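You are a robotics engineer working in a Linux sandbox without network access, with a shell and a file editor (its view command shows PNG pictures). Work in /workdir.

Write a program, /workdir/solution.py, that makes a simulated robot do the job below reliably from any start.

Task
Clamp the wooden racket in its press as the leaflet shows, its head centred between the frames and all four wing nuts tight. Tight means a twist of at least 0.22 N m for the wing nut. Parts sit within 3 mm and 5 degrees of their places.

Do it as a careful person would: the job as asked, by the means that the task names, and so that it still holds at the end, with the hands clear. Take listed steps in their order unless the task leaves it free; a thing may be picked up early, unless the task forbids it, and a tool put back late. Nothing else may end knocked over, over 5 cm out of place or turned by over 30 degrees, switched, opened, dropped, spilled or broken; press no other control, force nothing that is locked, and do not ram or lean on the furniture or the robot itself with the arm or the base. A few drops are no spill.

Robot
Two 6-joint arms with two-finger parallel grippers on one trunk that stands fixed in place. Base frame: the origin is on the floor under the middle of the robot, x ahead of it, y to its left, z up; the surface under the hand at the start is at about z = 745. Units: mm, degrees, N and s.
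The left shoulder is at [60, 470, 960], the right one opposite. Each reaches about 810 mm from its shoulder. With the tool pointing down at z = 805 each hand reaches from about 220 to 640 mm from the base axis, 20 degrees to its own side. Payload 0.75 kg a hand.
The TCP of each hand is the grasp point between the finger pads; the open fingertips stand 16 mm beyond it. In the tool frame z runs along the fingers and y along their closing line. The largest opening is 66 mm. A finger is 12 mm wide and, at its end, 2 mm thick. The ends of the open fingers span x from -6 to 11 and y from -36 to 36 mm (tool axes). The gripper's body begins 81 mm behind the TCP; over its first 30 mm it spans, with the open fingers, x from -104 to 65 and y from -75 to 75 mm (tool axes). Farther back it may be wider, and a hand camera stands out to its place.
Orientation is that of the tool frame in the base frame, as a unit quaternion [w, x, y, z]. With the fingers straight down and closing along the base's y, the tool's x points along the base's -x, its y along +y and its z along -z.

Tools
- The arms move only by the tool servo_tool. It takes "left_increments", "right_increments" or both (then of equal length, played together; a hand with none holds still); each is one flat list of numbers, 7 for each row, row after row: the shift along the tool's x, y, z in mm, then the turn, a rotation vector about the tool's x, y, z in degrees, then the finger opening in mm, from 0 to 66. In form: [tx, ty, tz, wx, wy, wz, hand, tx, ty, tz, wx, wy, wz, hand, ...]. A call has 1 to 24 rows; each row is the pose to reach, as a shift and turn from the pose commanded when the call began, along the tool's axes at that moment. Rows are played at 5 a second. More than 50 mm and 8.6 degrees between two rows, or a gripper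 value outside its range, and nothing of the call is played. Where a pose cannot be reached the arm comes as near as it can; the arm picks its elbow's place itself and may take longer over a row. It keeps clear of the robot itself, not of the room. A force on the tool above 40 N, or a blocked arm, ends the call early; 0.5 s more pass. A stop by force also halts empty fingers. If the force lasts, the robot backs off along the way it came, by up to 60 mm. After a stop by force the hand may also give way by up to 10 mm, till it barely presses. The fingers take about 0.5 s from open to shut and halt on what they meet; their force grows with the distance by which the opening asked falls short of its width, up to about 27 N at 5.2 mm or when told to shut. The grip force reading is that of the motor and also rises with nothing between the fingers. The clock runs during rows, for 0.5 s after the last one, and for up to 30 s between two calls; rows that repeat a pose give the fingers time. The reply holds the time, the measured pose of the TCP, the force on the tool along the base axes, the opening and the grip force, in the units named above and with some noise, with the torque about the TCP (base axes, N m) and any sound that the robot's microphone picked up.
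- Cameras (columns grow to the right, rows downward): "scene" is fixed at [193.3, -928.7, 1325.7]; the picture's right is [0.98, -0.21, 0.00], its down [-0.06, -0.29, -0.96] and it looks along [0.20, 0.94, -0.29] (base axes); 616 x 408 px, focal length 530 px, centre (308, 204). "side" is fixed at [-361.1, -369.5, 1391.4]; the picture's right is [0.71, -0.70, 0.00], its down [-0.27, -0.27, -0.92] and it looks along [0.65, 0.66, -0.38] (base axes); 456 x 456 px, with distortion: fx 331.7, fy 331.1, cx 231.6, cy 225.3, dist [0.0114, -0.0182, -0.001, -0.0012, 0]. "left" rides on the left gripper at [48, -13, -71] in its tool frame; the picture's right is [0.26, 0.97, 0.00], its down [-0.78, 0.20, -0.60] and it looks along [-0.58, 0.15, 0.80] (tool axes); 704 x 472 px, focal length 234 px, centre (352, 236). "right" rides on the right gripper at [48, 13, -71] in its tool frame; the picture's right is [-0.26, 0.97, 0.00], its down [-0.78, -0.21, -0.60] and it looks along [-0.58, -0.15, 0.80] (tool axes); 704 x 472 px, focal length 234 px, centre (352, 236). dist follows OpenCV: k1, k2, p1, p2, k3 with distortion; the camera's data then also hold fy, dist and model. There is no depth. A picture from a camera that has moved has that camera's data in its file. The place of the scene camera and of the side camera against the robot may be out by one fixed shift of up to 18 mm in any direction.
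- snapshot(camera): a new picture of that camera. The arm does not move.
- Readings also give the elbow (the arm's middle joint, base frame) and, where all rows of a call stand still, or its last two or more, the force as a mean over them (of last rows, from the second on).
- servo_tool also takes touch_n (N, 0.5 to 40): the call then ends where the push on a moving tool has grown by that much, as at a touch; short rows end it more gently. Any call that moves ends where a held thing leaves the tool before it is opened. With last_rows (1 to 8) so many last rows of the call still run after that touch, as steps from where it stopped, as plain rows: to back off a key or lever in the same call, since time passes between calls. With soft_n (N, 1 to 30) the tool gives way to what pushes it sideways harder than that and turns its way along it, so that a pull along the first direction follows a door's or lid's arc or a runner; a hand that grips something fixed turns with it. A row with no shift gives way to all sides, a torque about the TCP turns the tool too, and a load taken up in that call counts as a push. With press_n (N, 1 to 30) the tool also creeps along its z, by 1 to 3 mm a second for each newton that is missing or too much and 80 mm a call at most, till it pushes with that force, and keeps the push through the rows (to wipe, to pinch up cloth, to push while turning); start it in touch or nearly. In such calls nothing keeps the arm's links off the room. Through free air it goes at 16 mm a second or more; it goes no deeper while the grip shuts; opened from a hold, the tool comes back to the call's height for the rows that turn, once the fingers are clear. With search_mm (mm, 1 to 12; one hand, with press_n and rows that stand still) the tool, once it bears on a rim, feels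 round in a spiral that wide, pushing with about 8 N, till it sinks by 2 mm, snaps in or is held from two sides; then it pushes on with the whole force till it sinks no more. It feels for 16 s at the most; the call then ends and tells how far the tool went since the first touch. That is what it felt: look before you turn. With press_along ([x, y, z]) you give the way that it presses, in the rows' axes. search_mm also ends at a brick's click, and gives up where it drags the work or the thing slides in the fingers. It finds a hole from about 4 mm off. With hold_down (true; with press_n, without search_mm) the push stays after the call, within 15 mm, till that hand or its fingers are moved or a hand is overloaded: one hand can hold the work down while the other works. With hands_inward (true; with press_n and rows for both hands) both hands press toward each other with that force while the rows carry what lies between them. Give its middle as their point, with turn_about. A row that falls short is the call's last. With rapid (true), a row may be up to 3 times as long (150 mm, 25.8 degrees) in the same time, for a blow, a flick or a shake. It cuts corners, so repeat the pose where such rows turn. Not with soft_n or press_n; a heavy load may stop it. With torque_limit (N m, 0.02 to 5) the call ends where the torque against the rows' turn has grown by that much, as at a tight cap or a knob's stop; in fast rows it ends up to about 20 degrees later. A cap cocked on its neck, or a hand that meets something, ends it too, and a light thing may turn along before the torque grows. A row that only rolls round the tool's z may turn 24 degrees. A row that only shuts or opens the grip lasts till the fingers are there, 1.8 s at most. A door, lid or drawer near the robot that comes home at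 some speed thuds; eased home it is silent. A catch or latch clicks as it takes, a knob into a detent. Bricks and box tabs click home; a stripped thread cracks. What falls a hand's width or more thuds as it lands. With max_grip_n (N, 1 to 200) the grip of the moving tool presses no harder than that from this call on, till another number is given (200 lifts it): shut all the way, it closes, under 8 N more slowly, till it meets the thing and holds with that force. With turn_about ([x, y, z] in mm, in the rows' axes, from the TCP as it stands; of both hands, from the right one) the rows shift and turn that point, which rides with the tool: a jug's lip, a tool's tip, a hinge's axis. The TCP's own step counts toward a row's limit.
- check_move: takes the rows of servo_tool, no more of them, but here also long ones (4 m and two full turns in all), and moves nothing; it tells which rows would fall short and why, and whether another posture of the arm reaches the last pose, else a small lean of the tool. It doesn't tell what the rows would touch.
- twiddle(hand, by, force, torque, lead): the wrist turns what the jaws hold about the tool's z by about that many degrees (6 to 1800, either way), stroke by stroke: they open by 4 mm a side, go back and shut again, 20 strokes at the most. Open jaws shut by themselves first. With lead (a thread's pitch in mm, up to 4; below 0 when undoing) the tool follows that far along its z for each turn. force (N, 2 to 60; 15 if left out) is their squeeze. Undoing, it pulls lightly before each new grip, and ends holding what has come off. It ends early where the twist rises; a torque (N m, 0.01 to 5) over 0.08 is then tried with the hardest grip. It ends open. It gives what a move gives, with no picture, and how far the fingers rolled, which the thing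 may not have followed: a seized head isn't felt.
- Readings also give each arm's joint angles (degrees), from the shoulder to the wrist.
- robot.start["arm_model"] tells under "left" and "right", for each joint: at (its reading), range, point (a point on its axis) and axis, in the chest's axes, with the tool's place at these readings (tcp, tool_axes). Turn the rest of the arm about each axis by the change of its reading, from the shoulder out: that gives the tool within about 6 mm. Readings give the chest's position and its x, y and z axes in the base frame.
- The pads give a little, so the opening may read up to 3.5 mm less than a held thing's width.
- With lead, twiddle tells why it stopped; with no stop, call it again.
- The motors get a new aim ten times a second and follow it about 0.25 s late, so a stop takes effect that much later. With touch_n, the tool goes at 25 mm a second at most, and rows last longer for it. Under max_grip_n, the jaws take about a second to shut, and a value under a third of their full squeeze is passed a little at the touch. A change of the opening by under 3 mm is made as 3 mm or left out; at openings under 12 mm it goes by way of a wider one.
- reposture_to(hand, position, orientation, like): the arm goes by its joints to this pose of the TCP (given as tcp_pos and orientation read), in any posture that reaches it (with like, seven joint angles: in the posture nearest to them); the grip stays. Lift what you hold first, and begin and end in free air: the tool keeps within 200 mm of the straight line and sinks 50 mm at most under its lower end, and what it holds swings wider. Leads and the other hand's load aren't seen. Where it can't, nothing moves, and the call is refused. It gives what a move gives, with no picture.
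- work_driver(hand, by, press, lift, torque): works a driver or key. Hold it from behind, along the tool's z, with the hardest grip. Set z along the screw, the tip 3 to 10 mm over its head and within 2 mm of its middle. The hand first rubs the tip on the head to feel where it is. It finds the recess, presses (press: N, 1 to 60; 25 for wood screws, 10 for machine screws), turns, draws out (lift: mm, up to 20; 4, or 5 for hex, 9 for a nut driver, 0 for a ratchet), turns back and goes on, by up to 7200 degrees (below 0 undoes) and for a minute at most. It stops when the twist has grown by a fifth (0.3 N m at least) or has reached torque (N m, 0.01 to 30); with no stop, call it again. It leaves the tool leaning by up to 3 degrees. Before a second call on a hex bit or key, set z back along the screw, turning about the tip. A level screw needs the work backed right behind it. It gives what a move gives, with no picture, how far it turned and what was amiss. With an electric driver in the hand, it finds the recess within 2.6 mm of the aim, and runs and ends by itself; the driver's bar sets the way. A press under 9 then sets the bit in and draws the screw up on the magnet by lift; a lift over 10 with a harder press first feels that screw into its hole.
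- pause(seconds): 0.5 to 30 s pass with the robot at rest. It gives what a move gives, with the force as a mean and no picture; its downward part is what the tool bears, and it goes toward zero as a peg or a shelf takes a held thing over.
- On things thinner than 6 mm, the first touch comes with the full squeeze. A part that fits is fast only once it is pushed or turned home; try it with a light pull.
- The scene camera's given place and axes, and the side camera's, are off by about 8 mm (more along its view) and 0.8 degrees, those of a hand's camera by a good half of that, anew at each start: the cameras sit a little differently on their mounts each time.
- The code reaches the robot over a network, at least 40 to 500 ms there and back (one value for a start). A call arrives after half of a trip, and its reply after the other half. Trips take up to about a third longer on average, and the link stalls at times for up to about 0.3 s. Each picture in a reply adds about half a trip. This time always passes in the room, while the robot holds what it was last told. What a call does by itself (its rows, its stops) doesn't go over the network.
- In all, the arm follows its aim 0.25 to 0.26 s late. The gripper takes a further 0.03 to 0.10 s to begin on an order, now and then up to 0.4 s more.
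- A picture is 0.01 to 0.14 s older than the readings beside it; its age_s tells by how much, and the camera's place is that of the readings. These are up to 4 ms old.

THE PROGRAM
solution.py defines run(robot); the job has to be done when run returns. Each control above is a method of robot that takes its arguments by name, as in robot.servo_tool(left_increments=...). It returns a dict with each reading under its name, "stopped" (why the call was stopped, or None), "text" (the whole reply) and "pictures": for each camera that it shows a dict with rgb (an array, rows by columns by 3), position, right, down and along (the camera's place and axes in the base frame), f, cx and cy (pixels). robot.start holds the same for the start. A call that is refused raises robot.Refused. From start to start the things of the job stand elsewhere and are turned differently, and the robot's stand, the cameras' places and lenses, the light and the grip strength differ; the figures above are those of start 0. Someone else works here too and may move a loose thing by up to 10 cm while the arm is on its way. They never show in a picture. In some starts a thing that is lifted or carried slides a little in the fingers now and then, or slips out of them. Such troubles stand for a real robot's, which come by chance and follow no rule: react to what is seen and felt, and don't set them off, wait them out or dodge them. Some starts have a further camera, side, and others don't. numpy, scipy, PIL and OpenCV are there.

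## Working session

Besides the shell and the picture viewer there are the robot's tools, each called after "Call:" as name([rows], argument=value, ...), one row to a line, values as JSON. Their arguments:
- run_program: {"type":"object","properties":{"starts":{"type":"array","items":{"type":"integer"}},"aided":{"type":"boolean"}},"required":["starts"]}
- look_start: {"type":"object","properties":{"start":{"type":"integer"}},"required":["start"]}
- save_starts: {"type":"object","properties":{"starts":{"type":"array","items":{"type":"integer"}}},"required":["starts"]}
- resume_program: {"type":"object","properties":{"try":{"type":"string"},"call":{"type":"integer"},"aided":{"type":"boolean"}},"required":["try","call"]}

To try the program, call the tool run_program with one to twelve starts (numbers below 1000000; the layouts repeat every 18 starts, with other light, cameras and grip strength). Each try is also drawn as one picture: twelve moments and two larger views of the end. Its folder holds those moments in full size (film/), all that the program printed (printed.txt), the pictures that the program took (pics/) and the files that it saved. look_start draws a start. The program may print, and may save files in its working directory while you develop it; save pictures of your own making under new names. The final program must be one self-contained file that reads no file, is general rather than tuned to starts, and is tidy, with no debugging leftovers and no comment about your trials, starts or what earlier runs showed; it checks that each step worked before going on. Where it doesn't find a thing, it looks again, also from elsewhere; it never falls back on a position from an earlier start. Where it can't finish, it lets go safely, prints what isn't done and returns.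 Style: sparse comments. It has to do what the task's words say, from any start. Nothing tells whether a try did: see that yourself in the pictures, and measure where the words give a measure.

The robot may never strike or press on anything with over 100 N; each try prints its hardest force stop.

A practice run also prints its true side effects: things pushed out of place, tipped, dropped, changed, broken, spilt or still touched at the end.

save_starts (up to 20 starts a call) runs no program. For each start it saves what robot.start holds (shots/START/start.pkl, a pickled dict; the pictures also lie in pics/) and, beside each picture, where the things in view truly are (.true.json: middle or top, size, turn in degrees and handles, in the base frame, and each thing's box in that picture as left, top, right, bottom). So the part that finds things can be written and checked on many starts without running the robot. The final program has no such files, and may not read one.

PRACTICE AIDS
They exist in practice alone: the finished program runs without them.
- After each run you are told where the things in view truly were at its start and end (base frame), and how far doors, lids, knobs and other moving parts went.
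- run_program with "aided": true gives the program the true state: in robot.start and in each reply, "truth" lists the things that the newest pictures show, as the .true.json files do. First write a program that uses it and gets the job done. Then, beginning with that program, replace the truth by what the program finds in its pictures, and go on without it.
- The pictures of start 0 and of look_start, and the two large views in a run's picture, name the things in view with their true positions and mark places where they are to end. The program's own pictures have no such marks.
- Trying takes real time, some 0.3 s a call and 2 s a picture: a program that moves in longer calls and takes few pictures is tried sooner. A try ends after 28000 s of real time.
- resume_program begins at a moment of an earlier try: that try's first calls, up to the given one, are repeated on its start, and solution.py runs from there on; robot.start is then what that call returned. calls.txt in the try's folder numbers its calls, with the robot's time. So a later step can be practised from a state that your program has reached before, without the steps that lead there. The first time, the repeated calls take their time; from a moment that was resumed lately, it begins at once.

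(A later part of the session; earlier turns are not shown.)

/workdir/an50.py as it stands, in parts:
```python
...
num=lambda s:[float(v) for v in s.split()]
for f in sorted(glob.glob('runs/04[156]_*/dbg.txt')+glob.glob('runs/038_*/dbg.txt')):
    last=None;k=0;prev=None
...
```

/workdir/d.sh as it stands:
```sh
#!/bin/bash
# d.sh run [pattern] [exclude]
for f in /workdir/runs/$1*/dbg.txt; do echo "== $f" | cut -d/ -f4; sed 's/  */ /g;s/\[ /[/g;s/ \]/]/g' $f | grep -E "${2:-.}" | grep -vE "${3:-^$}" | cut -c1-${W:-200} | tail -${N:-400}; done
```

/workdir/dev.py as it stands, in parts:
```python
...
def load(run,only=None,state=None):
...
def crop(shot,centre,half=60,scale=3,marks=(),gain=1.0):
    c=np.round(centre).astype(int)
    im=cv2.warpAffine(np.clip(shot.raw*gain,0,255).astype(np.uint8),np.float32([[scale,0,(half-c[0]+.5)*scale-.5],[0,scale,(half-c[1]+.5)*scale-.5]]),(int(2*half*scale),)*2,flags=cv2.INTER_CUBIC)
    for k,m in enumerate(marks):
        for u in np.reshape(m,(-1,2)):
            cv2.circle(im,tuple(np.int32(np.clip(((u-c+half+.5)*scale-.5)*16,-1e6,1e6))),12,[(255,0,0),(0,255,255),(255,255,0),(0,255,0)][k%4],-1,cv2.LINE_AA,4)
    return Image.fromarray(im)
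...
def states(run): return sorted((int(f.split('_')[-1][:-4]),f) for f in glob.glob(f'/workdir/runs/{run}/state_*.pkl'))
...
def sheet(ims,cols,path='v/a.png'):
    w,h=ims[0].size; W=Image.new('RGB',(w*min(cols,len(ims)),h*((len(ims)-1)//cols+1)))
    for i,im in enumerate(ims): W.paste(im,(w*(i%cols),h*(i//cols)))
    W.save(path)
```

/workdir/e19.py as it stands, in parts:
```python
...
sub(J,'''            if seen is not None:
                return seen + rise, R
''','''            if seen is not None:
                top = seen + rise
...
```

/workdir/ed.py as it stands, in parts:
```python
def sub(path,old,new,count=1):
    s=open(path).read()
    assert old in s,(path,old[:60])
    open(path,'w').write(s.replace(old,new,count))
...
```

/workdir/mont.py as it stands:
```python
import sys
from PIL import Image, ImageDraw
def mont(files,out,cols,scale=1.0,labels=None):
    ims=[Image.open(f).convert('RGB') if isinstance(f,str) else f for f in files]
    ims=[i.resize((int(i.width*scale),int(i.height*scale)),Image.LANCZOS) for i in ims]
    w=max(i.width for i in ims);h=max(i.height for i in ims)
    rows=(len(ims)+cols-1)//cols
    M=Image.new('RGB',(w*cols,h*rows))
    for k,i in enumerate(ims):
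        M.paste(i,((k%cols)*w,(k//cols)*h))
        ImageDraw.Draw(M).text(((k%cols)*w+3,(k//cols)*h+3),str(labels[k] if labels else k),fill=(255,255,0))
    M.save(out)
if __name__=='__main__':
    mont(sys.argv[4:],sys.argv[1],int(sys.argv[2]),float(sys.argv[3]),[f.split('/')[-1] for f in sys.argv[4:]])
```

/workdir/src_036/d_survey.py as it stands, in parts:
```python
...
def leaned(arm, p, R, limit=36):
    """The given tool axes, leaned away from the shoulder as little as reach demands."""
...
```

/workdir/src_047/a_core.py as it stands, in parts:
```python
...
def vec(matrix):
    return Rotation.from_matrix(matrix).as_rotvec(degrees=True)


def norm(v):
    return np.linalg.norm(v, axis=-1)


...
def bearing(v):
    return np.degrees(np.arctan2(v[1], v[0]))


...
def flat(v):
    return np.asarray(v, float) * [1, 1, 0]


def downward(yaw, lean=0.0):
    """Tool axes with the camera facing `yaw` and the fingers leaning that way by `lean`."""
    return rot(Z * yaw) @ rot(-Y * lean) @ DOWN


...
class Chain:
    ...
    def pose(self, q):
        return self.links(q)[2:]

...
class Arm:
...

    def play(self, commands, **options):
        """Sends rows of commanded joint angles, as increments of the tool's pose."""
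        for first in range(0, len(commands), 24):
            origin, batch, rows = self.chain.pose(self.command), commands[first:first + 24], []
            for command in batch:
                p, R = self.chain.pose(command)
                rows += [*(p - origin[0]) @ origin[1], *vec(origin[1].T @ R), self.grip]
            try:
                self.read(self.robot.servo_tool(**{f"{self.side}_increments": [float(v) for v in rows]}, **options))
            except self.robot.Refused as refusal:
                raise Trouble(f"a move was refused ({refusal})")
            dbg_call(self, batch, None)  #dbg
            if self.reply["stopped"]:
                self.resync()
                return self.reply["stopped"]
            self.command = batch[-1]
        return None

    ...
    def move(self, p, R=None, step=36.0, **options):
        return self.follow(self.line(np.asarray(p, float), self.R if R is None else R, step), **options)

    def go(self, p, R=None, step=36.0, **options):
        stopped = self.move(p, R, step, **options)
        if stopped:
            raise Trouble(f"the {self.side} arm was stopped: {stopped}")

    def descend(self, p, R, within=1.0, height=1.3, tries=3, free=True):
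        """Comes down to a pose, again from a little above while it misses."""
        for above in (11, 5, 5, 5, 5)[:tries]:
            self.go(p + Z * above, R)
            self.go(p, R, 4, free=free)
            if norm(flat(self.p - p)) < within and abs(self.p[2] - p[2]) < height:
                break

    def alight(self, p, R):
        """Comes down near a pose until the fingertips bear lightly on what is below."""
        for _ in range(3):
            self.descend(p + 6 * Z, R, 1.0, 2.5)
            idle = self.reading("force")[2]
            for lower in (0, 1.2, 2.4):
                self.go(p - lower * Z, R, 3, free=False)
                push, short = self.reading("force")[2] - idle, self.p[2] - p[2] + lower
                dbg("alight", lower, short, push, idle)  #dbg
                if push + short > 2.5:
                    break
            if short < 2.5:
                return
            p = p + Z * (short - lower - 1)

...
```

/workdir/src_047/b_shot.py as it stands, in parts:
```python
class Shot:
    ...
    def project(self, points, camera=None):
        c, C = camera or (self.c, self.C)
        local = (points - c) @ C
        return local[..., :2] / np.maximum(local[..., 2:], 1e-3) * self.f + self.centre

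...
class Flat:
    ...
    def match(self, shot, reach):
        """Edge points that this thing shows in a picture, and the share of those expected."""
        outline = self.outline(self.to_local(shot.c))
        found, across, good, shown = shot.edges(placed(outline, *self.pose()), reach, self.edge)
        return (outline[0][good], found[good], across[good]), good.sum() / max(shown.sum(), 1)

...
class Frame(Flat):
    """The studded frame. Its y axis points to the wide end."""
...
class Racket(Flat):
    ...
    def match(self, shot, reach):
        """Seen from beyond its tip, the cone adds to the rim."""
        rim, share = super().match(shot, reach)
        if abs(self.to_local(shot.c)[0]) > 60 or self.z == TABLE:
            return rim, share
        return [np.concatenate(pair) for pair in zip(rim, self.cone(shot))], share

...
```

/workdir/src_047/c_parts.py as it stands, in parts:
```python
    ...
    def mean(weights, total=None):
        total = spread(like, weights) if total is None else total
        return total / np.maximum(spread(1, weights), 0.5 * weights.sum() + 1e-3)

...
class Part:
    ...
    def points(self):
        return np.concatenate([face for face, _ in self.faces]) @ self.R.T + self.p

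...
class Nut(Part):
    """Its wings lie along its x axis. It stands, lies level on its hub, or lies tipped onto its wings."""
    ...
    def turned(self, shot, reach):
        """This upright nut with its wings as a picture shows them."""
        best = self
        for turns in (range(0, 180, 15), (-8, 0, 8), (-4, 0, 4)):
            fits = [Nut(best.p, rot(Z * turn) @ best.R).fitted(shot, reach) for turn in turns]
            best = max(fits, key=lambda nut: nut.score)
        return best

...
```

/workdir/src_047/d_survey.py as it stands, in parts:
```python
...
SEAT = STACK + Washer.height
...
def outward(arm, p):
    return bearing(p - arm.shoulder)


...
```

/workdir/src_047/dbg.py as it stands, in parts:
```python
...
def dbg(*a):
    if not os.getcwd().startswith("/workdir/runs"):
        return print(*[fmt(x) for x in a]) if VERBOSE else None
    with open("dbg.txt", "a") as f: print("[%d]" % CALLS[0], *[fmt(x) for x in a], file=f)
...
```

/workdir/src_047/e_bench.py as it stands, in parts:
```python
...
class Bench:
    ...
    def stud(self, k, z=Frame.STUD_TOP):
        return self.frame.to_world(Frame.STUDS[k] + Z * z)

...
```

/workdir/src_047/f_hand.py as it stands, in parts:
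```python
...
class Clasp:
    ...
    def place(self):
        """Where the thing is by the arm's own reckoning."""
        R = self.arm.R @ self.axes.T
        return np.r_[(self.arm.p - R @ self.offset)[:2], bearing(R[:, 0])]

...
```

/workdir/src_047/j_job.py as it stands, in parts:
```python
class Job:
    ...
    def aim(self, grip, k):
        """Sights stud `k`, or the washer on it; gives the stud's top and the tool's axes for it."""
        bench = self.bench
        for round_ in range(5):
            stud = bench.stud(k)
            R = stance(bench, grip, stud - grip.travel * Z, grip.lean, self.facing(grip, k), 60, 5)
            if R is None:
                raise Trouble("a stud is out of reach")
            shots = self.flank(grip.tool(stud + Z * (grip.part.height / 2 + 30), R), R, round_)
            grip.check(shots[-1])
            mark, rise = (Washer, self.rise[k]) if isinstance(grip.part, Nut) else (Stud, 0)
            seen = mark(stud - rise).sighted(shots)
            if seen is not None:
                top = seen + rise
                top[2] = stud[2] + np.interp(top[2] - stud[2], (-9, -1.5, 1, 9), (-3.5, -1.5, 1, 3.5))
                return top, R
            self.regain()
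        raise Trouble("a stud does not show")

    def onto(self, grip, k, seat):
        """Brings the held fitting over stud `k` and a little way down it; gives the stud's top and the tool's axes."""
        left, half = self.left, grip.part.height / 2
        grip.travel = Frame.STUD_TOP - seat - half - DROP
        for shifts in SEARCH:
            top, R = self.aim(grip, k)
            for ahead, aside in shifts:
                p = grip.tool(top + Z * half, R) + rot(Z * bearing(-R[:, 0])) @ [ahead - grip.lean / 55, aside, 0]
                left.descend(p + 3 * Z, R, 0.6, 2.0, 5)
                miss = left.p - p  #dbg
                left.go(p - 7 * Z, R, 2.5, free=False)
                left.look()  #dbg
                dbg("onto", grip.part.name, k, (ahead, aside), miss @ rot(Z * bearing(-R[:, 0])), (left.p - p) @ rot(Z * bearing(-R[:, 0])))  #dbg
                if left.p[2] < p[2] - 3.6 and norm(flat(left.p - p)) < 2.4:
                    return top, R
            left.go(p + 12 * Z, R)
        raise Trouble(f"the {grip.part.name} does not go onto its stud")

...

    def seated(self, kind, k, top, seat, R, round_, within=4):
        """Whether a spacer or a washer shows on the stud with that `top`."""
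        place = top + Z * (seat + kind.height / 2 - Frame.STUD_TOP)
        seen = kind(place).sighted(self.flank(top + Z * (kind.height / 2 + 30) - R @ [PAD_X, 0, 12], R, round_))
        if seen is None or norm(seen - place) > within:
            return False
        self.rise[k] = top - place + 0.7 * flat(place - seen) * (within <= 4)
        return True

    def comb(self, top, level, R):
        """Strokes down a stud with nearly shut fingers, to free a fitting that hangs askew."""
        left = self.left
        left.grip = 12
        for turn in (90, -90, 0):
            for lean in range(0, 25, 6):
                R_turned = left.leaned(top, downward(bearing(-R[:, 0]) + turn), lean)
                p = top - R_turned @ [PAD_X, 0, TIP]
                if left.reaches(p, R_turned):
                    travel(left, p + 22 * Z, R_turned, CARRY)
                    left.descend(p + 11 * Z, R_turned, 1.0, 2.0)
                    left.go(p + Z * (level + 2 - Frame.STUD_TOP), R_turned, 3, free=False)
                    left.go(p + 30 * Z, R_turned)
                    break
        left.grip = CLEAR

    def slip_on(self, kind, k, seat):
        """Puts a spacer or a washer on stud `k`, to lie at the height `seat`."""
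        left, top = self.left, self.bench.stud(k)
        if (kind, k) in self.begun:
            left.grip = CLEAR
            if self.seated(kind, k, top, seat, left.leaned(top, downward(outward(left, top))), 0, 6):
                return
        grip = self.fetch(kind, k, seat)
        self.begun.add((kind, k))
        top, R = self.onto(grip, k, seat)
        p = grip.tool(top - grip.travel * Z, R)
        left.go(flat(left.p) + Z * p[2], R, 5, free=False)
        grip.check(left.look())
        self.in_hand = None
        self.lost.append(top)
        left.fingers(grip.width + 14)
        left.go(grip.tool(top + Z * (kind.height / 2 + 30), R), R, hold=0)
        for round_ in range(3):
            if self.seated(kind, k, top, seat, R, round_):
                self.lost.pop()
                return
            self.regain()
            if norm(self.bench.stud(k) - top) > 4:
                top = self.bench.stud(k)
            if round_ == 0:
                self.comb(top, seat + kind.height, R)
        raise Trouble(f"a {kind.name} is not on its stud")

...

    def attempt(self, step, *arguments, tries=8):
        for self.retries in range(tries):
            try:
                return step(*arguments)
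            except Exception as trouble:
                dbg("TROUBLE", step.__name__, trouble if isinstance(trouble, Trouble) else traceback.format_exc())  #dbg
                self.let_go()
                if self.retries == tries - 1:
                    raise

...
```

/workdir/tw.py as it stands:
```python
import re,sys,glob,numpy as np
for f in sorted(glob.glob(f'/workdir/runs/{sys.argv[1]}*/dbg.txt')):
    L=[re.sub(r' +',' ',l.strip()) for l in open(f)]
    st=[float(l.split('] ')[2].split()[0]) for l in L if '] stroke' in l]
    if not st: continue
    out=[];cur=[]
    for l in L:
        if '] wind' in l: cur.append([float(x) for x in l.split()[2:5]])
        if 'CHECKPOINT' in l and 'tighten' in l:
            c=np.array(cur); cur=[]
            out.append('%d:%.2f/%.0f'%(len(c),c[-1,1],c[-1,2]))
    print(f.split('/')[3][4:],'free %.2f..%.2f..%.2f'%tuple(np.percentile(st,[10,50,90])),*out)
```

View /workdir/v/a.png

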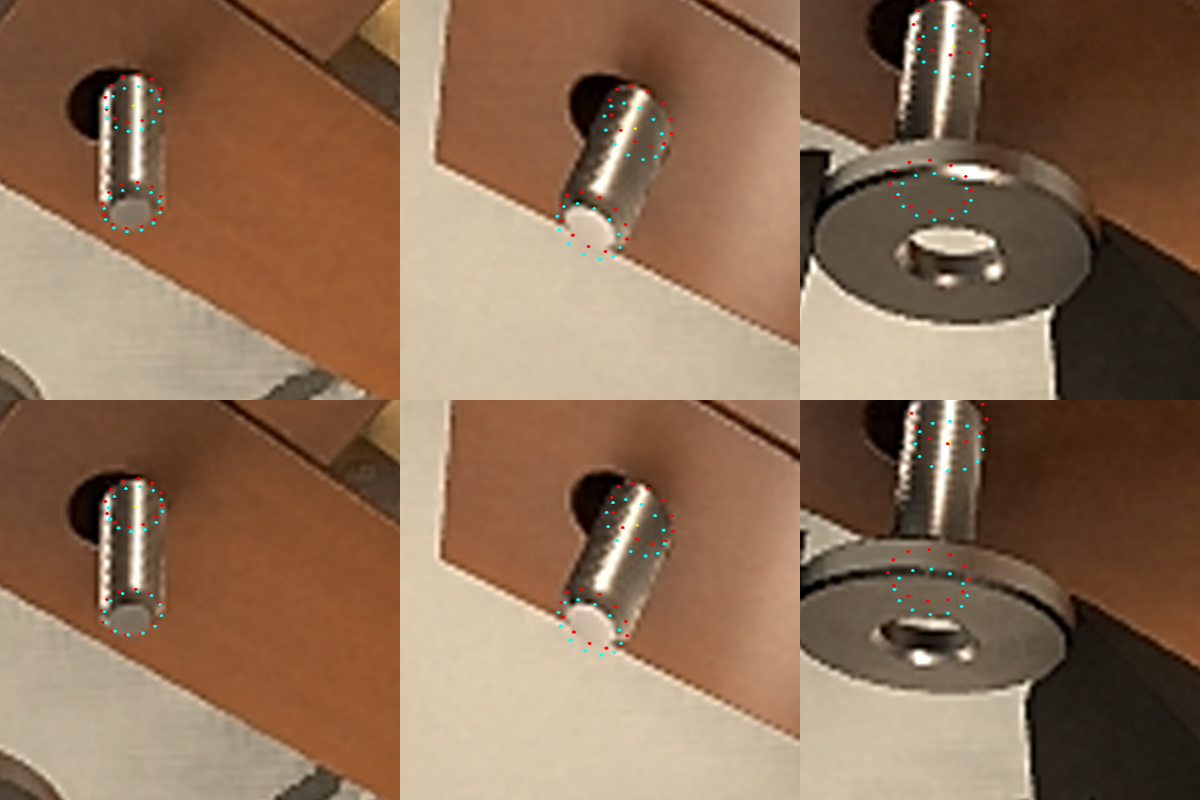

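```bash
cd /workdir && sed -i "s#runs/04\[156\]_#runs/04[1567]_#" an50.py && python3 an50.py; cat > an53.py <<'E'
import glob,re,numpy as np
num=lambda s:[float(v) for v in s.split()]
for f in sorted(glob.glob('runs/0[34]*/dbg.txt')):
    seq=[];kind=None
    for l in open(f):
        m=re.match(r'\[(\d+)\] close (washer|spacer|wing nut) \[([^\]]*)\].* grip (\w+) (\S+) (\S+)',l)
        if m: kind=(m[2],np.round(num(m[3])),m[4],m[6]); seq=[]
        m=re.match(r'\[(\d+)\] alight (.*)',l)
        if m: seq.append(num(m[2])[:3])
        m=re.match(r'\[(\d+)\] shut \[([^\]]*)\] (\S+)',l)
        if m and seq and kind[0]=='washer': print(f[5:17],m[1],*kind[1:],' | '.join('%.1f %.1f %.1f'%tuple(s) for s in seq),'=>',num(m[2])[2],m[3])
E
python3 an53.py | cut -c1-170 | tail -50
```

```text
spacer 239 first ok 0.88 tries 1.1966527196652719 dz pct [-3.1 -2.  -0.7  0.1  0.4]
   dz -9 -3 n 13 first ok 0.62 sunk(ok) [-7.1 -6.5 -5.6] others [-3.4 -3.1 -3.1 -3.1 -1.7 -1.6  1.6]
   dz -3 -2 n 20 first ok 0.94 sunk(ok) [-8.  -6.9 -6.3] others [0.7 1.4]
   dz -2 -1 n 71 first ok 0.79 sunk(ok) [-8.  -6.6 -5.6] others [-3.  -2.6 -2.2 -1.5 -1.  -0.6 -0.2  0.1  0.8  0.9  1.   1.1  1.4  1.4
  1.5  2.   2.1]
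   dz -1 0 n 142 first ok 0.9 sunk(ok) [-7.8 -6.6 -5.5] others [-2.8 -2.5 -1.9 -1.8 -1.5 -1.5 -1.2 -1.  -0.1 -0.1  0.2  0.3  0.4  0.7
  0.8  1.1  1.4  1.7  2.   2.8]
   dz 0 1 n 39 first ok 0.97 sunk(ok) [-7.9 -6.6 -5.9] others [-0.2]
   dz 1 9 n 1 first ok 1.0 sunk(ok) [-6.1 -6.1 -6.1] others []
washer 231 first ok 0.91 tries 1.1255411255411256 dz pct [-3.8 -2.4 -1.2 -0.3  0.2]
   dz -9 -3 n 19 first ok 0.58 sunk(ok) [-7.1 -6.5 -4. ] others [-2.4 -2.  -1.1 -0.8]
   dz -3 -2 n 38 first ok 0.89 sunk(ok) [-8.1 -6.8 -6. ] others [-2.8 -1.8 -1.   0.5]
   dz -2 -1 n 117 first ok 0.91 sunk(ok) [-7.5 -6.7 -5.7] others [-2.4 -2.  -1.6 -1.4 -1.2 -0.8 -0.6 -0.5 -0.2  0.5  0.6  1.   1.   1.7]
   dz -1 0 n 78 first ok 0.99 sunk(ok) [-7.7 -6.7 -5.8] others [-0.3]
   dz 0 1 n 8 first ok 0.88 sunk(ok) [-6.5 -6.1 -5.3] others [-1.9]
wing nut 222 first ok 0.83 tries 1.4144144144144144 dz pct [-2.8 -2.  -0.8  0.1  0.9]
   dz -9 -3 n 7 first ok 0.67 sunk(ok) [-6.3 -5.8 -5.2] others [-0.7  2.2  3.8  5.4  6.1]
   dz -3 -2 n 36 first ok 0.91 sunk(ok) [-6.9 -6.  -4.8] others [-2.5 -2.5 -2.4 -2.4 -1.5 -0.1  0.2  2.7  3.   3.6  7. ]
   dz -2 -1 n 84 first ok 0.82 sunk(ok) [-6.9 -6.  -4.9] others [-3.6 -2.7 -2.3 -2.  -1.7 -1.7 -1.5 -1.2 -1.1 -1.1 -1.1 -1.  -1.  -0.9
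 -0.9 -0.7 -0.7 -0.6 -0.5 -0.1 -0.   0.4]
   dz -1 0 n 137 first ok 0.82 sunk(ok) [-7.  -6.3 -5.5] others [-3.  -2.8 -2.7 -2.4 -2.4 -2.4 -2.4 -2.4 -2.3 -2.2 -2.2 -2.1 -2.1 -2.
 -1.9 -1.8 -1.8 -1.8 -1.7 -1.7 -1.6 -1.6 -1.6 -1.6 -1.6]
   dz 0 1 n 41 first ok 0.85 sunk(ok) [-7.5 -6.8 -6. ] others [-3.  -2.8 -2.7 -2.4 -2.2 -2.  -2.  -1.6 -1.1 -0.8 -0.1 -0. ]
   dz 1 9 n 9 first ok 0.75 sunk(ok) [-7.4 -6.5 -4.5] others [-3.6 -2.8 -2.2]
039_start0/d 486 [380.  92. 746.] left 0 0.0 0.6 6.4 => 0.2 20.90
039_start11/ 479 [492. 120. 746.] left 0 0.0 0.5 1.7 | 1.2 1.6 4.0 => 0.3 20.50
039_start12/ 555 [408.  39. 746.] left 0 0.0 0.0 4.8 => -0.27 20.50
039_start2/d 611 [363. 341. 746.] left 3 0.0 -0.5 1.8 | 1.2 0.7 4.2 => -0.54 20.50
039_start6/d 469 [311. 108. 756.] left 0 0.0 1.1 0.5 | 1.2 1.3 4.5 => 0.02 20.90
039_start8/d 370 [355.   2. 756.] left 0 0.0 1.3 5.3 => 1.24 20.50
039_start9/d 529 [574. 235. 777.] left 0 0.0 -0.3 5.8 => 0.01 20.40
040_start0/d 520 [380.  94. 746.] left 0 0.0 1.0 0.2 | 1.2 1.6 3.2 => 0.47 20.90
040_start13/ 610 [502. 100. 746.] left 0 0.0 2.2 1.1 => 1.74 20.80
040_start15/ 589 [413. 194. 746.] left 0 0.0 0.2 1.0 | 1.2 0.1 2.8 => -0.98 20.80
040_start15/ 640 [413. 199. 746.] left 0 0.0 0.7 -1.1 | 1.2 1.8 -0.1 | 2.4 1.4 0.8 => -1.08 20.80
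040_start15/ 689 [413. 203. 746.] left 0 0.0 0.9 0.9 | 1.2 0.3 3.0 => -1.19 20.80
040_start15/ 740 [412. 204. 746.] left 0 0.0 0.2 0.4 | 1.2 0.3 0.5 | 2.4 1.3 2.4 => -0.93 21.10
040_start15/ 802 [415. 206. 746.] left -24 0.0 -0.1 0.3 | 1.2 0.3 3.0 => -1.11 20.80
040_start16/ 605 [573. 235. 746.] left 0 0.0 -0.5 3.6 => -0.5 20.90
040_start2/d 662 [385. 360. 777.] left 0 0.0 0.0 2.3 | 1.2 0.9 11.4 => 0.05 20.50
040_start4/d 524 [396.  81. 746.] left 0 0.0 0.2 -0.5 | 1.2 1.1 -1.0 | 2.4 2.1 -1.0 => -0.42 20.20
040_start5/d 420 [481.  83. 746.] left 0 0.0 1.1 4.3 => 0.91 20.80
040_start8/d 420 [351.  -1. 756.] left 0 0.0 1.7 4.6 => 1.45 20.80
045_start130 538 [339. -64. 760.] right 0 0.0 1.5 4.3 => 1.76 20.20
045_start130 564 [261.  17. 746.] left 0 0.0 0.5 -0.1 | 1.2 1.5 4.3 => 0.33 20.50
047_start237 1213 [393. 149. 777.] left 0 0.0 2.6 1.6 | 0.0 -0.2 -1.8 | 1.2 0.9 -1.3 | 2.4 1.3 -0.8 => -0.15 0.00
047_start237 1250 [393. 149. 777.] left 0 0.0 -0.8 0.2 | 1.2 0.4 0.3 | 2.4 -0.8 -0.6 => -3.69 20.40
047_start237 1381 [393. 150. 777.] left 0 0.0 0.7 1.9 => 0.45 0.00
047_start237 1418 [393. 151. 777.] left 0 0.0 2.0 -0.3 | 1.2 -0.4 0.1 | 2.4 0.7 0.1 => -1.68 0.00
047_start237 1458 [394. 147. 777.] left 0 0.0 0.4 -0.3 | 1.2 -0.1 -0.3 | 2.4 -1.2 -0.7 => -3.6 20.40
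047_start237 1478 [275.  -0. 746.] left 0 0.0 0.5 -0.7 | 1.2 0.7 -0.4 | 2.4 1.4 0.1 => -1.26 0.00
047_start237 1515 [276.   1. 746.] left 0 0.0 -0.6 -0.8 | 1.2 -1.8 -0.5 | 2.4 -0.6 -0.5 => -3.09 20.40
```

```bash
cd /workdir && cat > an54.py <<'E'
import pickle,numpy as np
rows=pickle.load(open('/tmp/onto.pkl','rb'))
np.set_printoptions(precision=1,suppress=True,linewidth=200)
# per stud: z offsets by kind
from collections import defaultdict
d=defaultdict(dict)
for r in rows:
    d[(r[0][5:18],r[2])].setdefault(r[1],[]).append(r[4:])
P=[]
for k,v in d.items():
    if 'washer' in v and 'wing nut' in v:
        P.append((v['washer'][-1][2],v['wing nut'][0][2]))
        if min(x[2] for x in v['wing nut'])<-2.5 or max(x[9] for x in v['wing nut'])>1.5:
            print(k,'W',np.array(v['washer'][-1][:4]),'N',' '.join('(%.1f m%.1f > %.1f)'%(x[2],x[3],x[9]) for x in v['wing nut']))
P=np.array(P); print(np.corrcoef(P.T)[0,1],P.mean(0),P.std(0),(P[:,0]-P[:,1]).std())
E
python3 an54.py
```

```text
('041_start36/d', 1) W [-0.6 -0.  -2.1  0.7] N (-3.5 m2.0 > -5.1)
('041_start45/d', 1) W [-1.6  0.1 -2.4  0.9] N (-3.1 m1.5 > -0.7) (-2.2 m1.5 > -5.1) (-2.8 m1.2 > -5.3)
('041_start48/d', 2) W [ 0.4 -1.1 -1.1  0.2] N (-1.4 m0.5 > -0.7) (-2.6 m1.0 > -4.1)
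('041_start55/d', 2) W [ 0.8 -0.3 -1.8  0.4] N (-2.8 m1.1 > 0.2) (-2.0 m0.6 > -0.1) (-2.0 m0.6 > -5.0)
('045_start120/', 1) W [-2.5 -0.3 -3.4  1.6] N (-3.0 m1.6 > -7.0)
('045_start126/', 1) W [-2.  -0.8 -1.8  0.5] N (-3.0 m1.8 > -6.4)
('046_start201/', 2) W [ 1.6 -0.6 -1.7  1.2] N (-2.8 m1.8 > 2.7) (-4.3 m3.3 > 3.8) (-4.3 m3.3 > 2.2) (-2.7 m1.4 > -2.4) (-2.7 m1.4 > 3.6) (-3.4 m1.9 > 6.1) (-3.4 m1.9 > 5.4) (-2.0 m0.8 > -2.5) (-2.0 m0.8 > 3.0) (-2.5 m1.3 > -2.5) (-2.5 m1.3 > -2.4) (-2.1 m1.6 > 7.0) (-2.1 m1.6 > -1.5) (-0.8 m1.1 > -0.8) (-0.3 m1.0 > -3.0) (-0.3 m1.0 > -1.3) (-0.5 m1.0 > -6.0)
('047_start214/', 1) W [-1.7 -0.5 -2.5  1. ] N (-2.6 m1.1 > -6.8)
0.43092842801794706 [-1.3 -0.9] [0.8 0.9] 0.8789814065398497
```

```bash
cd /workdir && cat ed.py; cat > e20.py <<'E'
from ed import *
sub(A,'''    def play(self, commands, **options):
        """Sends rows of commanded joint angles, as increments of the tool's pose."""
''','''    def paced(self, commands):
        """The commands, with more put in wherever a step is too long for one row."""
        steps = []
        for before, after in zip([self.command, *commands], commands):
            (p, R), (p_after, R_after) = self.chain.pose(before), self.chain.pose(after)
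            turn = norm(vec(R.T @ R_after)) * (before[:5] != after[:5]).any()
            count = int(max(norm(p_after - p) / 47, turn / 8.2)) + 1
            steps += list(np.linspace(before, after, count + 1)[1:])
        return steps

    def play(self, commands, **options):
        """Sends rows of commanded joint angles, as increments of the tool's pose."""
        commands = self.paced(commands)
''')
sub(A,"for lower in (0, 1.2, 2.4):","for lower in np.arange(0, 8, 1.3):")
sub(A,"if push + short > 2.5:","if push + short > 4.5:")
sub(A,"if short < 2.5:\n                return\n            p = p + Z * (short - lower - 1)","if short < 3.5:\n                return\n            p = p + Z * (short - lower - 2)")
sub(J,'''                top = seen + rise
                top[2] = stud[2] + np.interp(top[2] - stud[2], (-9, -1.5, 1, 9), (-3.5, -1.5, 1, 3.5))
                return top, R
''','''                return seen + rise, R
''')
sub(J,"left, half = self.left, grip.part.height / 2\n","left, half, above = self.left, grip.part.height / 2, 3.0\n")
sub(J,"left.descend(p + 3 * Z, R, 0.6, 2.0, 5)","left.descend(p + above * Z, R, 0.6, 2.0, 5)")
sub(J,'''                    return top, R
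            left.go(p + 12 * Z, R)
''','''                    return top, R
                above = np.clip(left.p[2] - p[2] + 2, above, 8)
            left.go(p + 14 * Z, R)
''')
sub(J,'''    def seated(self, kind, k, top, seat, R, round_, within=4):''','''    def seated(self, kind, k, top, seat, R, round_):''')
sub(J,'''        if seen is None or norm(seen - place) > within:
            return False
        self.rise[k] = top - place + 0.7 * flat(place - seen) * (within <= 4)
''','''        if seen is None or norm(flat(seen - place)) > 7 or abs(seen[2] - place[2]) > 4 + round_ / 2:
            return False
        aside = flat(place - seen)
        self.rise[k] = top - place + 0.7 * aside * (round_ == 0 and norm(aside) < 3)
''')
sub(J,"left.leaned(top, downward(outward(left, top))), 0, 6):","left.leaned(top, downward(outward(left, top))), 3):")
sub(J,"left.go(p + Z * (level + 2 - Frame.STUD_TOP), R_turned, 3, free=False)","left.move(p + Z * (level + 2 - Frame.STUD_TOP), R_turned, 3, free=False, touch_n=14)")
sub(J,"def attempt(self, step, *arguments, tries=8):","def attempt(self, step, *arguments, tries=12):")
E
python3 e20.py && grep -n "self.retries" src/*.py | cut -c1-160; sed -n 1,16p src/d_survey.py
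```

```text
def sub(path,old,new,count=1):
    s=open(path).read()
    assert old in s,(path,old[:60])
    open(path,'w').write(s.replace(old,new,count))
def between(path,a,b,new):
    s=open(path).read(); i=s.index(a); j=s.index(b,i)
    open(path,'w').write(s[:i]+new+s[j:])
A,B,P,D,E,F,J=['/workdir/src/'+n+'.py' for n in ('a_core','b_shot','c_parts','d_survey','e_bench','f_hand','j_job')]
src/j_job.py:10:        self.rise, self.begun, self.retries = {}, set(), 0
src/j_job.py:68:        shots = [view(arm, p, outward(arm, p) + turn + wrap(27 * self.retries, 70), 250) for turn in turns]
src/j_job.py:245:        sides = ((-24, 46), (-36, 32), (-20, 62))[(round_ + self.retries) % 3]
src/j_job.py:594:            slack = 0.12 * round_ + 0.4 * self.retries
src/j_job.py:730:        for self.retries in range(tries):
src/j_job.py:736:                if self.retries == tries - 1:


SAFE = 860.0
CARRY = 838.0
DROP = 9.0
STACK = 30.7
SEAT = STACK + Washer.height
CLEAR = 48.0
TIGHT = 0.33
LEANS = (-42, -36, -30, -24, -16, -8, 0, 8, 18, 30, 38, 46)
SEARCH = ([(0, 0)], [(0, 0), (-1.3, 0)], [(0, 1.4), (1.4, 0)], [(0, 0), (0, -1.4)],
          [(-2.5, 0), (2.5, 0)], [(-2, 2), (-2, -2)], [(2, 2), (2, -2)])


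def outward(arm, p):
    return bearing(p - arm.shoulder)
```

```bash
cd /workdir && for s in 212 213 214 215 216 217 222 226 240 244; do W=190 ./d.sh 047_start$s 'TROUBLE|TEXT|shaft [12][09]0|alight'; done; python3 tw.py 047 | cut -c1-200
```

```text
047_start212
[143] TROUBLE slip_on the spacer is no longer there
047_start213
047_start214
047_start215
[703] alight 0 2.35 4.50 0.40
[907] alight 0 2.03 7.10 1.00
[925] TROUBLE start_nut the wing nut is no longer there
047_start216
[418] TROUBLE slip_on something is in the way of the washer
[808] alight 0 2.47 2.70 1.00
[1228] TROUBLE tighten a wing nut is not on its stud
047_start217
[889] alight 0 2.13 3.70 0.80
047_start222
[223] TEXT servo_tool stopped in row 9 (left hand): the held thing left the tool; the commanded pose is now the measured one
[223] TROUBLE fit_top the left arm was stopped: stopped in row 9 (left hand): the held thing left the tool; the commanded pose is now the measured one
[562] alight 0 2.15 2.20 0.90
[657] alight 0 1.77 3.70 1.90
047_start226
[350] TEXT servo_tool stopped in row 7 (left hand): the held thing left the tool; the commanded pose is now the measured one
[350] TROUBLE fit_top the left arm was stopped: stopped in row 7 (left hand): the held thing left the tool; the commanded pose is now the measured one
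[960] alight 0 2.85 7.00 1.30
[963] alight 0 1.30 -0.20 1.60
[964] alight 1.20 2.41 1.90 1.60
[968] TEXT servo_tool stopped in row 4 (right hand): the held thing left the tool; the commanded pose is now the measured one
[968] TROUBLE start_nut the right arm was stopped: stopped in row 4 (right hand): the held thing left the tool; the commanded pose is now the measured one
[991] alight 0 1.76 2.00 0.90
[1012] alight 0 3.06 5.20 1.10
[1015] alight 0 1.12 3.40 1.90
[1017] TEXT servo_tool stopped in row 6 (right hand): the held thing left the tool; the commanded pose is now the measured one
[1017] TROUBLE start_nut the right arm was stopped: stopped in row 6 (right hand): the held thing left the tool; the commanded pose is now the measured one
[1041] TROUBLE start_nut the wing nut is no longer there
047_start240
[109] TROUBLE slip_on the spacer is no longer there
[551] alight 0 2.13 2.60 1.90
[650] alight 0 1.83 5.30 1.60
047_start244
[199] TROUBLE slip_on the spacer is not in the fingers
[984] alight 0 2.66 5.10 1.00
[987] alight 0 1.19 3.90 1.10
start212 free -0.01..0.05..0.08 24:0.36/13 25:0.34/13 25:0.34/13 32:0.39/13 12:0.48/14 6:0.52/13 10:0.49/13 7:0.41/13
start213 free 0.01..0.04..0.07 32:0.34/13 28:0.34/14 18:0.33/14 30:0.33/13 8:0.52/14 15:0.44/14 9:0.45/13 8:0.41/14
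start214 free 0.00..0.04..0.08 34:0.40/14 40:0.34/14 28:0.37/14 25:0.34/12 6:0.50/14 8:0.67/14 10:0.37/14 11:0.39/15
start215 free 0.02..0.05..0.07 49:0.33/14 23:0.38/14 39:0.37/14 26:0.50/20 12:0.49/14 12:0.53/14 11:0.50/14 8:0.36/13
start216 free 0.00..0.04..0.08 28:0.34/14 27:0.40/13 29:0.36/14 27:0.37/13 6:0.54/13 7:0.52/13 7:0.48/13 8:0.45/13
start217 free 0.01..0.04..0.07 31:0.37/13 27:0.38/13 32:0.35/13 29:0.35/13 13:0.53/13 6:0.57/13 9:0.52/13 8:0.38/13
start222 free 0.02..0.05..0.10 51:0.38/13 59:0.33/13 26:0.37/13 28:0.34/13 9:0.50/13 12:0.39/13 7:0.42/14 13:0.39/13
start226 free 0.01..0.05..0.08 38:0.40/14 23:0.35/13 38:0.35/13 27:0.35/13 7:0.57/13 6:0.53/13 10:0.46/14 9:0.38/14
start240 free 0.01..0.04..0.08 33:0.39/14 42:0.42/14 25:0.38/14 16:0.36/13 7:0.52/14 9:0.61/14 7:0.48/14 9:0.42/13
start244 free -0.01..0.05..0.08 30:0.34/13 30:0.46/14 38:0.34/13 24:0.35/13 7:0.43/14 13:0.62/13 7:0.49/13 8:0.44/13
```

```bash
cd /workdir && cat g.sh; . ./g.sh; W=150 g 047 216 1205 1240 . 'candidate|wind|track'; W=150 g 047 216 408 420 . 'candidate|track'; W=170 g 047 215 900 930 . 'candidate|track'; W=170 g 047 226 955 1042 . 'candidate|track|TEXT'
```

```text
g () { sed 's/  */ /g;s/\[ /[/g;s/ \]/]/g' runs/$1*_start$2/dbg.txt | awk -v a=$3 -v b=$4 '{n=substr($1,2)+0} n>=a&&n<=b' | grep -E "${5:-.}" | grep -vE "${6:-^$}" | cut -c1-${W:-130}; }
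[1211] wing nut [2.93 -7.06 0.] 0.40
[1211] wing nut [-0.71 -2.85 0.] 0.45
[1211] sighted [0.87 -1.56 -5.72] 7.84
[1218] wing nut [0.65 -6.2 0.] 0.36
[1218] wing nut [-4.1 -2.97 0.] 0.50
[1218] sighted [-0.25 -1.84 -5.86] 5.27
[1225] wing nut [1.92 -5.11 0.] 0.38
[1225] wing nut [-0.15 -1.77 0.] 0.45
[1225] sighted [0.97 -1.24 -3.3] 4.10
[1228] TROUBLE tighten a wing nut is not on its stud
[1232] wing nut [1.62 -6.36 0.] 0.34
[1232] wing nut [0.42 -2.32 0.] 0.63
[1232] sighted [0.15 -2.58 -0.27] 2.33
[408] washer [-0.08 -0.75 0.] 0.80
[408] washer [0.36 -0.65 0.] 0.75
[408] sighted [0.17 -0.53 -0.21] 0.16
[408] CHECKPOINT 10 slip_on clock 780.70 cpu 37.41
[411] close washer [368.39 -74.48 763.5] [-0.09 0.69 0.] 0.00 0.84 grip left 270.00 18
[418] TROUBLE slip_on something is in the way of the washer
[907] alight 0 2.03 7.10 1.00
[908] shut [1.83 -1.6 2.15] 34.20
[910] held wing nut 34.20 [0.62 0.48 0.46 0.39 0.34 0.21 0.57 0.62 0.56 0.6] [-0.89 -0.48 -0.53]
[910] restage wing nut [320. 30. 757.99] 20.00 54.00
[919] staged [0.79 -6.45 -2.99] 0.00 0.67
[925] close wing nut [322.76 10.51 755.] [1.96 -13.04 0.] 0.00 0.02 grip left 12.00 0
[925] TROUBLE start_nut the wing nut is no longer there
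[960] alight 0 2.85 7.00 1.30
[963] alight 0 1.30 -0.20 1.60
[964] alight 1.20 2.41 1.90 1.60
[965] shut [1.43 0.48 2.96] 34.10
[967] held wing nut 34.10 [0.62 0.5 0.53 0.41 0.33 0.25 0.59 0.57 0.61 0.53] [-0.72 -0.12 -0.32]
[967] restage wing nut [305. 0. 757.99] 20.00 54.00
[968] TROUBLE start_nut the right arm was stopped: stopped in row 4 (right hand): the held thing left the tool; the commanded pose is now the measured one
[979] scan win[402 -198 760]/115:0.62
[982] close wing nut [400.53 -197.48 759.92] [-1.28 0.7 0.] 115.00 0.68 grip right 126.00 0
[987] close wing nut [400.9 -199.61 759.92] [0.36 -2.13 0.] 115.00 0.73 grip right 306.00 0
[991] alight 0 1.76 2.00 0.90
[992] shut [1.45 0.61 1.58] 34.50
[994] held wing nut 34.50 [0.76 0.61 0.57 0.47 0.47 0.2 0.72 0.73 0.69 0.73] [-0.45 -0.12 -0.26]
[994] restage wing nut [305. 0. 752.12] 115.00 0.00
[1003] staged [-0.53 1.19 -1.2] 115.00 0.69
[1008] close wing nut [304.4 0.13 750.92] [-0.07 -1.06 0.] 115.00 0.71 grip right -58.00 -42
[1012] alight 0 3.06 5.20 1.10
[1015] alight 0 1.12 3.40 1.90
[1016] shut [2.15 0. 2.88] 34.50
[1017] TROUBLE start_nut the right arm was stopped: stopped in row 6 (right hand): the held thing left the tool; the commanded pose is now the measured one
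[1029] scan win[302 6 755]/0:0.50
[1036] scan win[302 6 755]/0:0.36
[1041] close wing nut [298.86 14.3 755.] [-2.68 8.05 0.] 0.00 0.01 grip left 212.00 0
[1041] TROUBLE start_nut the wing nut is no longer there
```

```bash
cd /workdir && . ./g.sh; W=150 g 047 216 1190 1212 . 'candidate|wind'; cat > an52.py <<'E'
from dev import *
run='047_start216/'
ns=[1209,1211,1216,1218,1230,1232]
log=pickle.load(open('runs/'+run+'log.pkl','rb'))
print([e['n'] for e in log if e['kind']=='shot' and 1197<=e['n']<=1236])
st=[f for k,f in states(run[:-1]) if k<1205][-1]; print(st)
job,sh=load(run,only=ns+[414,411],state=st)
ims=[]
k=min(range(4),key=lambda k:norm(sh[1211].c-job.bench.stud(k)))
for n in ns:
    if n not in sh: continue
    s=sh[n]; nut=Nut(job.bench.stud(k,SEAT+10)); f=nut.turned(s,8); print(n,k,s.c-nut.p,f.p-nut.p,f.score,bearing(f.R[:,0]))
    ims.append(crop(s,s.project(nut.p),66,3,marks=[s.project(f.points())]))
sheet(ims,3)
E
python3 an52.py
```

```text
[1200] CHECKPOINT 23 tighten clock 2302.10 cpu 75.98
[1204] wing nut [1.71 -4.58 0.] 0.38
[1204] wing nut [-0.05 -1.3 0.] 0.44
[1204] sighted [1.09 -0.79 -3.23] 4.28
[1207] track TopFrame [504.16 363.81 -3.83] [0.16 -0.19 0.01] 0.65
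[1211] wing nut [2.93 -7.06 0.] 0.40
[1211] wing nut [-0.71 -2.85 0.] 0.45
[1211] sighted [0.87 -1.56 -5.72] 7.84
[1199, 1202, 1204, 1207, 1209, 1211, 1214, 1216, 1218, 1221, 1223, 1225, 1228, 1230, 1232]
/workdir/runs/047_start216/state_1200.pkl
1209 1 [ 24.5  -64.3  116.49] [ 2.5  -5.23  0.  ] 0.39319825172424316 -4.0
1211 1 [-34.93 -33.24 116.81] [ 0.91 -2.17  0.  ] 0.6245732625325521 3.999999999999999
1216 1 [ 10.28 -55.9  121.71] [ 0.86 -2.69  0.  ] 0.41146278381347656 4.0
1218 1 [-62.51 -20.56 121.01] [-0.02 -2.27  0.  ] 0.6626060009002686 3.999999999999999
1230 1 [ 24.34 -63.38 113.36] [ 1.42 -6.36  0.  ] 0.34902286529541016 6.999999999999999
1232 1 [-34.91 -32.43 113.58] [ 0.43 -2.33  0.  ] 0.6326261679331462 3.999999999999999
```

View /workdir/v/a.png

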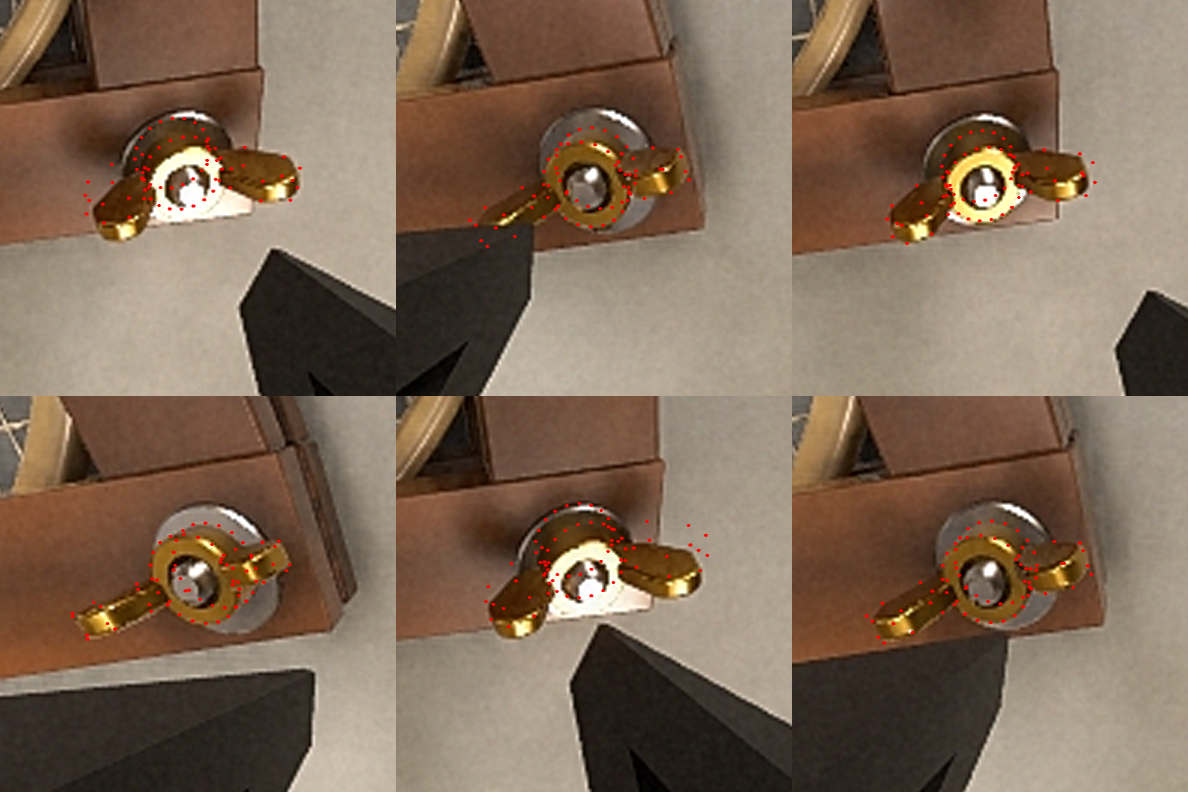

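```bash
cd /workdir && cat > an52.py <<'E'
from dev import *
import sys
log=pickle.load(open('runs/%s/log.pkl'%sys.argv[1],'rb'))
for e in log:
    if e['kind']=='call' and int(sys.argv[2])<=e['n']<=int(sys.argv[3]): print(e['n'],e['side'],e['rows'],e['p'],'cmd-q',e['cmd']-e['q'],'F',e['reply'][e['side']+'_force'],e['reply'][e['side']+'_opening'])
E
python3 an52.py 047_start216 409 420;  python3 an52.py 047_start244 190 199; . ./g.sh; W=150 g 047 244 186 200 . 'candidate|wind'; W=150 g 047 216 419 450 'scan|close|shut'; grep -n facing src/j_job.py
```

```text
409 left 20 [369.9  -74.29 838.16] cmd-q [ 0.22 -0.47 -0.77  0.41  0.16 -0.48] F [-3.8, 6.0, 0.3] 41.9
410 left 5 [369.43 -74.74 814.8 ] cmd-q [ 0.11 -0.75 -0.13  0.52  0.06 -0.27] F [-2.8, 4.1, 0.8] 41.9
412 left 5 [368.79 -75.27 798.68] cmd-q [ 0.17 -0.79 -0.24  0.06 -0.25 -0.18] F [-4.0, 5.5, 0.6] 41.9
413 left 5 [368.05 -73.11 785.61] cmd-q [ 0.23 -0.68 -0.1  -0.   -0.73 -0.2 ] F [-2.0, 3.3, 1.1] 41.9
414 left 7 [368.54 -73.62 773.09] cmd-q [ 0.21 -0.58 -0.69 -0.    0.15 -0.01] F [1.4, -2.2, 0.3] 41.9
415 left 5 [368.8  -75.59 783.26] cmd-q [ 0.13 -2.19 -1.09  0.03  0.38  0.04] F [0.7, -1.3, -1.8] 41.9
416 left 6 [369.01 -76.3  778.25] cmd-q [ 0.12 -0.45 -0.62  0.33 -0.13 -0.03] F [-1.9, 2.6, 1.9] 41.9
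417 left 5 [367.47 -73.83 777.99] cmd-q [-0.17 -2.83  0.14  0.38 -0.47 -0.11] F [1.7, -3.2, -3.1] 41.9
418 left 5 [369.14 -75.69 781.17] cmd-q [-0.14 -2.06 -0.69  0.11  0.02 -0.06] F [-0.4, 1.1, -2.4] 41.9
419 left 6 [369.12 -74.93 838.58] cmd-q [-0.06 -2.22 -1.34 -0.03  0.29  0.29] F [0.9, -1.2, -2.6] 41.9
420 left 4 [368.88 -75.05 860.82] cmd-q [-0.08 -2.37 -0.85  0.1  -0.02 -0.03] F [1.6, -2.7, -2.9] 41.9
190 left 24 [303.66  24.07 837.96] cmd-q [ 0.04 -0.17 -1.1  -0.11  0.15  0.33] F [-2.1, 3.3, 2.7] 37.7
191 left 5 [303.58  24.05 805.51] cmd-q [-0.2  -0.28 -0.83  0.59 -0.09 -0.34] F [-1.6, 2.5, 2.1] 37.7
193 left 5 [305.21  24.35 785.62] cmd-q [-0.04 -0.42 -0.86 -0.72 -0.07  1.14] F [-0.8, 1.4, 2.2] 37.7
194 left 5 [305.81  23.92 775.34] cmd-q [ 0.18 -0.41 -0.28  1.4  -0.12 -1.21] F [-1.3, 2.3, 1.7] 37.7
195 left 7 [305.    23.21 764.07] cmd-q [ 0.07 -0.4  -0.51  0.29  0.1  -0.16] F [0.7, 1.6, 1.7] 37.7
196 left 4 [305.1   23.   764.07] cmd-q [ 0.05 -0.41 -0.49  0.23  0.15  0.25] F [-1.0, 0.9, 1.2] 0.0
197 left 2 [305.17  22.46 764.45] cmd-q [ 0.12 -0.46 -0.52 -0.68 -0.08  0.89] F [-0.6, 1.2, 1.5] 38.1
198 left 6 [306.52  24.07 805.7 ] cmd-q [ 0.45 -2.06 -0.06 -0.07 -0.08  0.2 ] F [0.7, -2.1, -3.3] 38.1
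[187] staged [0.14 1.61 -1.2] 0.00 0.64
[192] close spacer [304.94 17.05 749.75] [-0.2 0.44 0.] 0.00 0.87 grip left 270.00 39
[196] shut [0.16 -0.96 0.21] 0.00
[199] TROUBLE slip_on the spacer is not in the fingers
[430] scan win[426 -78 764]/0:0.58 was[365 -131 764]/0:0.69 was[369 -75 764]/0:0.69 win[434 34 764]/0:0.50 win[430 -22 764]/0:0.49 win[441 -140 761]/9
[434] close washer [368.21 -74.18 763.5] [-0.48 0.52 0.] 0.00 0.77 grip left 300.00 15
[440] shut [-0.09 -2.24 1.01] 20.90
256:            R = stance(bench, grip, stud - grip.travel * Z, grip.lean, self.facing(grip, k), 60, 5)
287:    def facing(self, grip, k):
```

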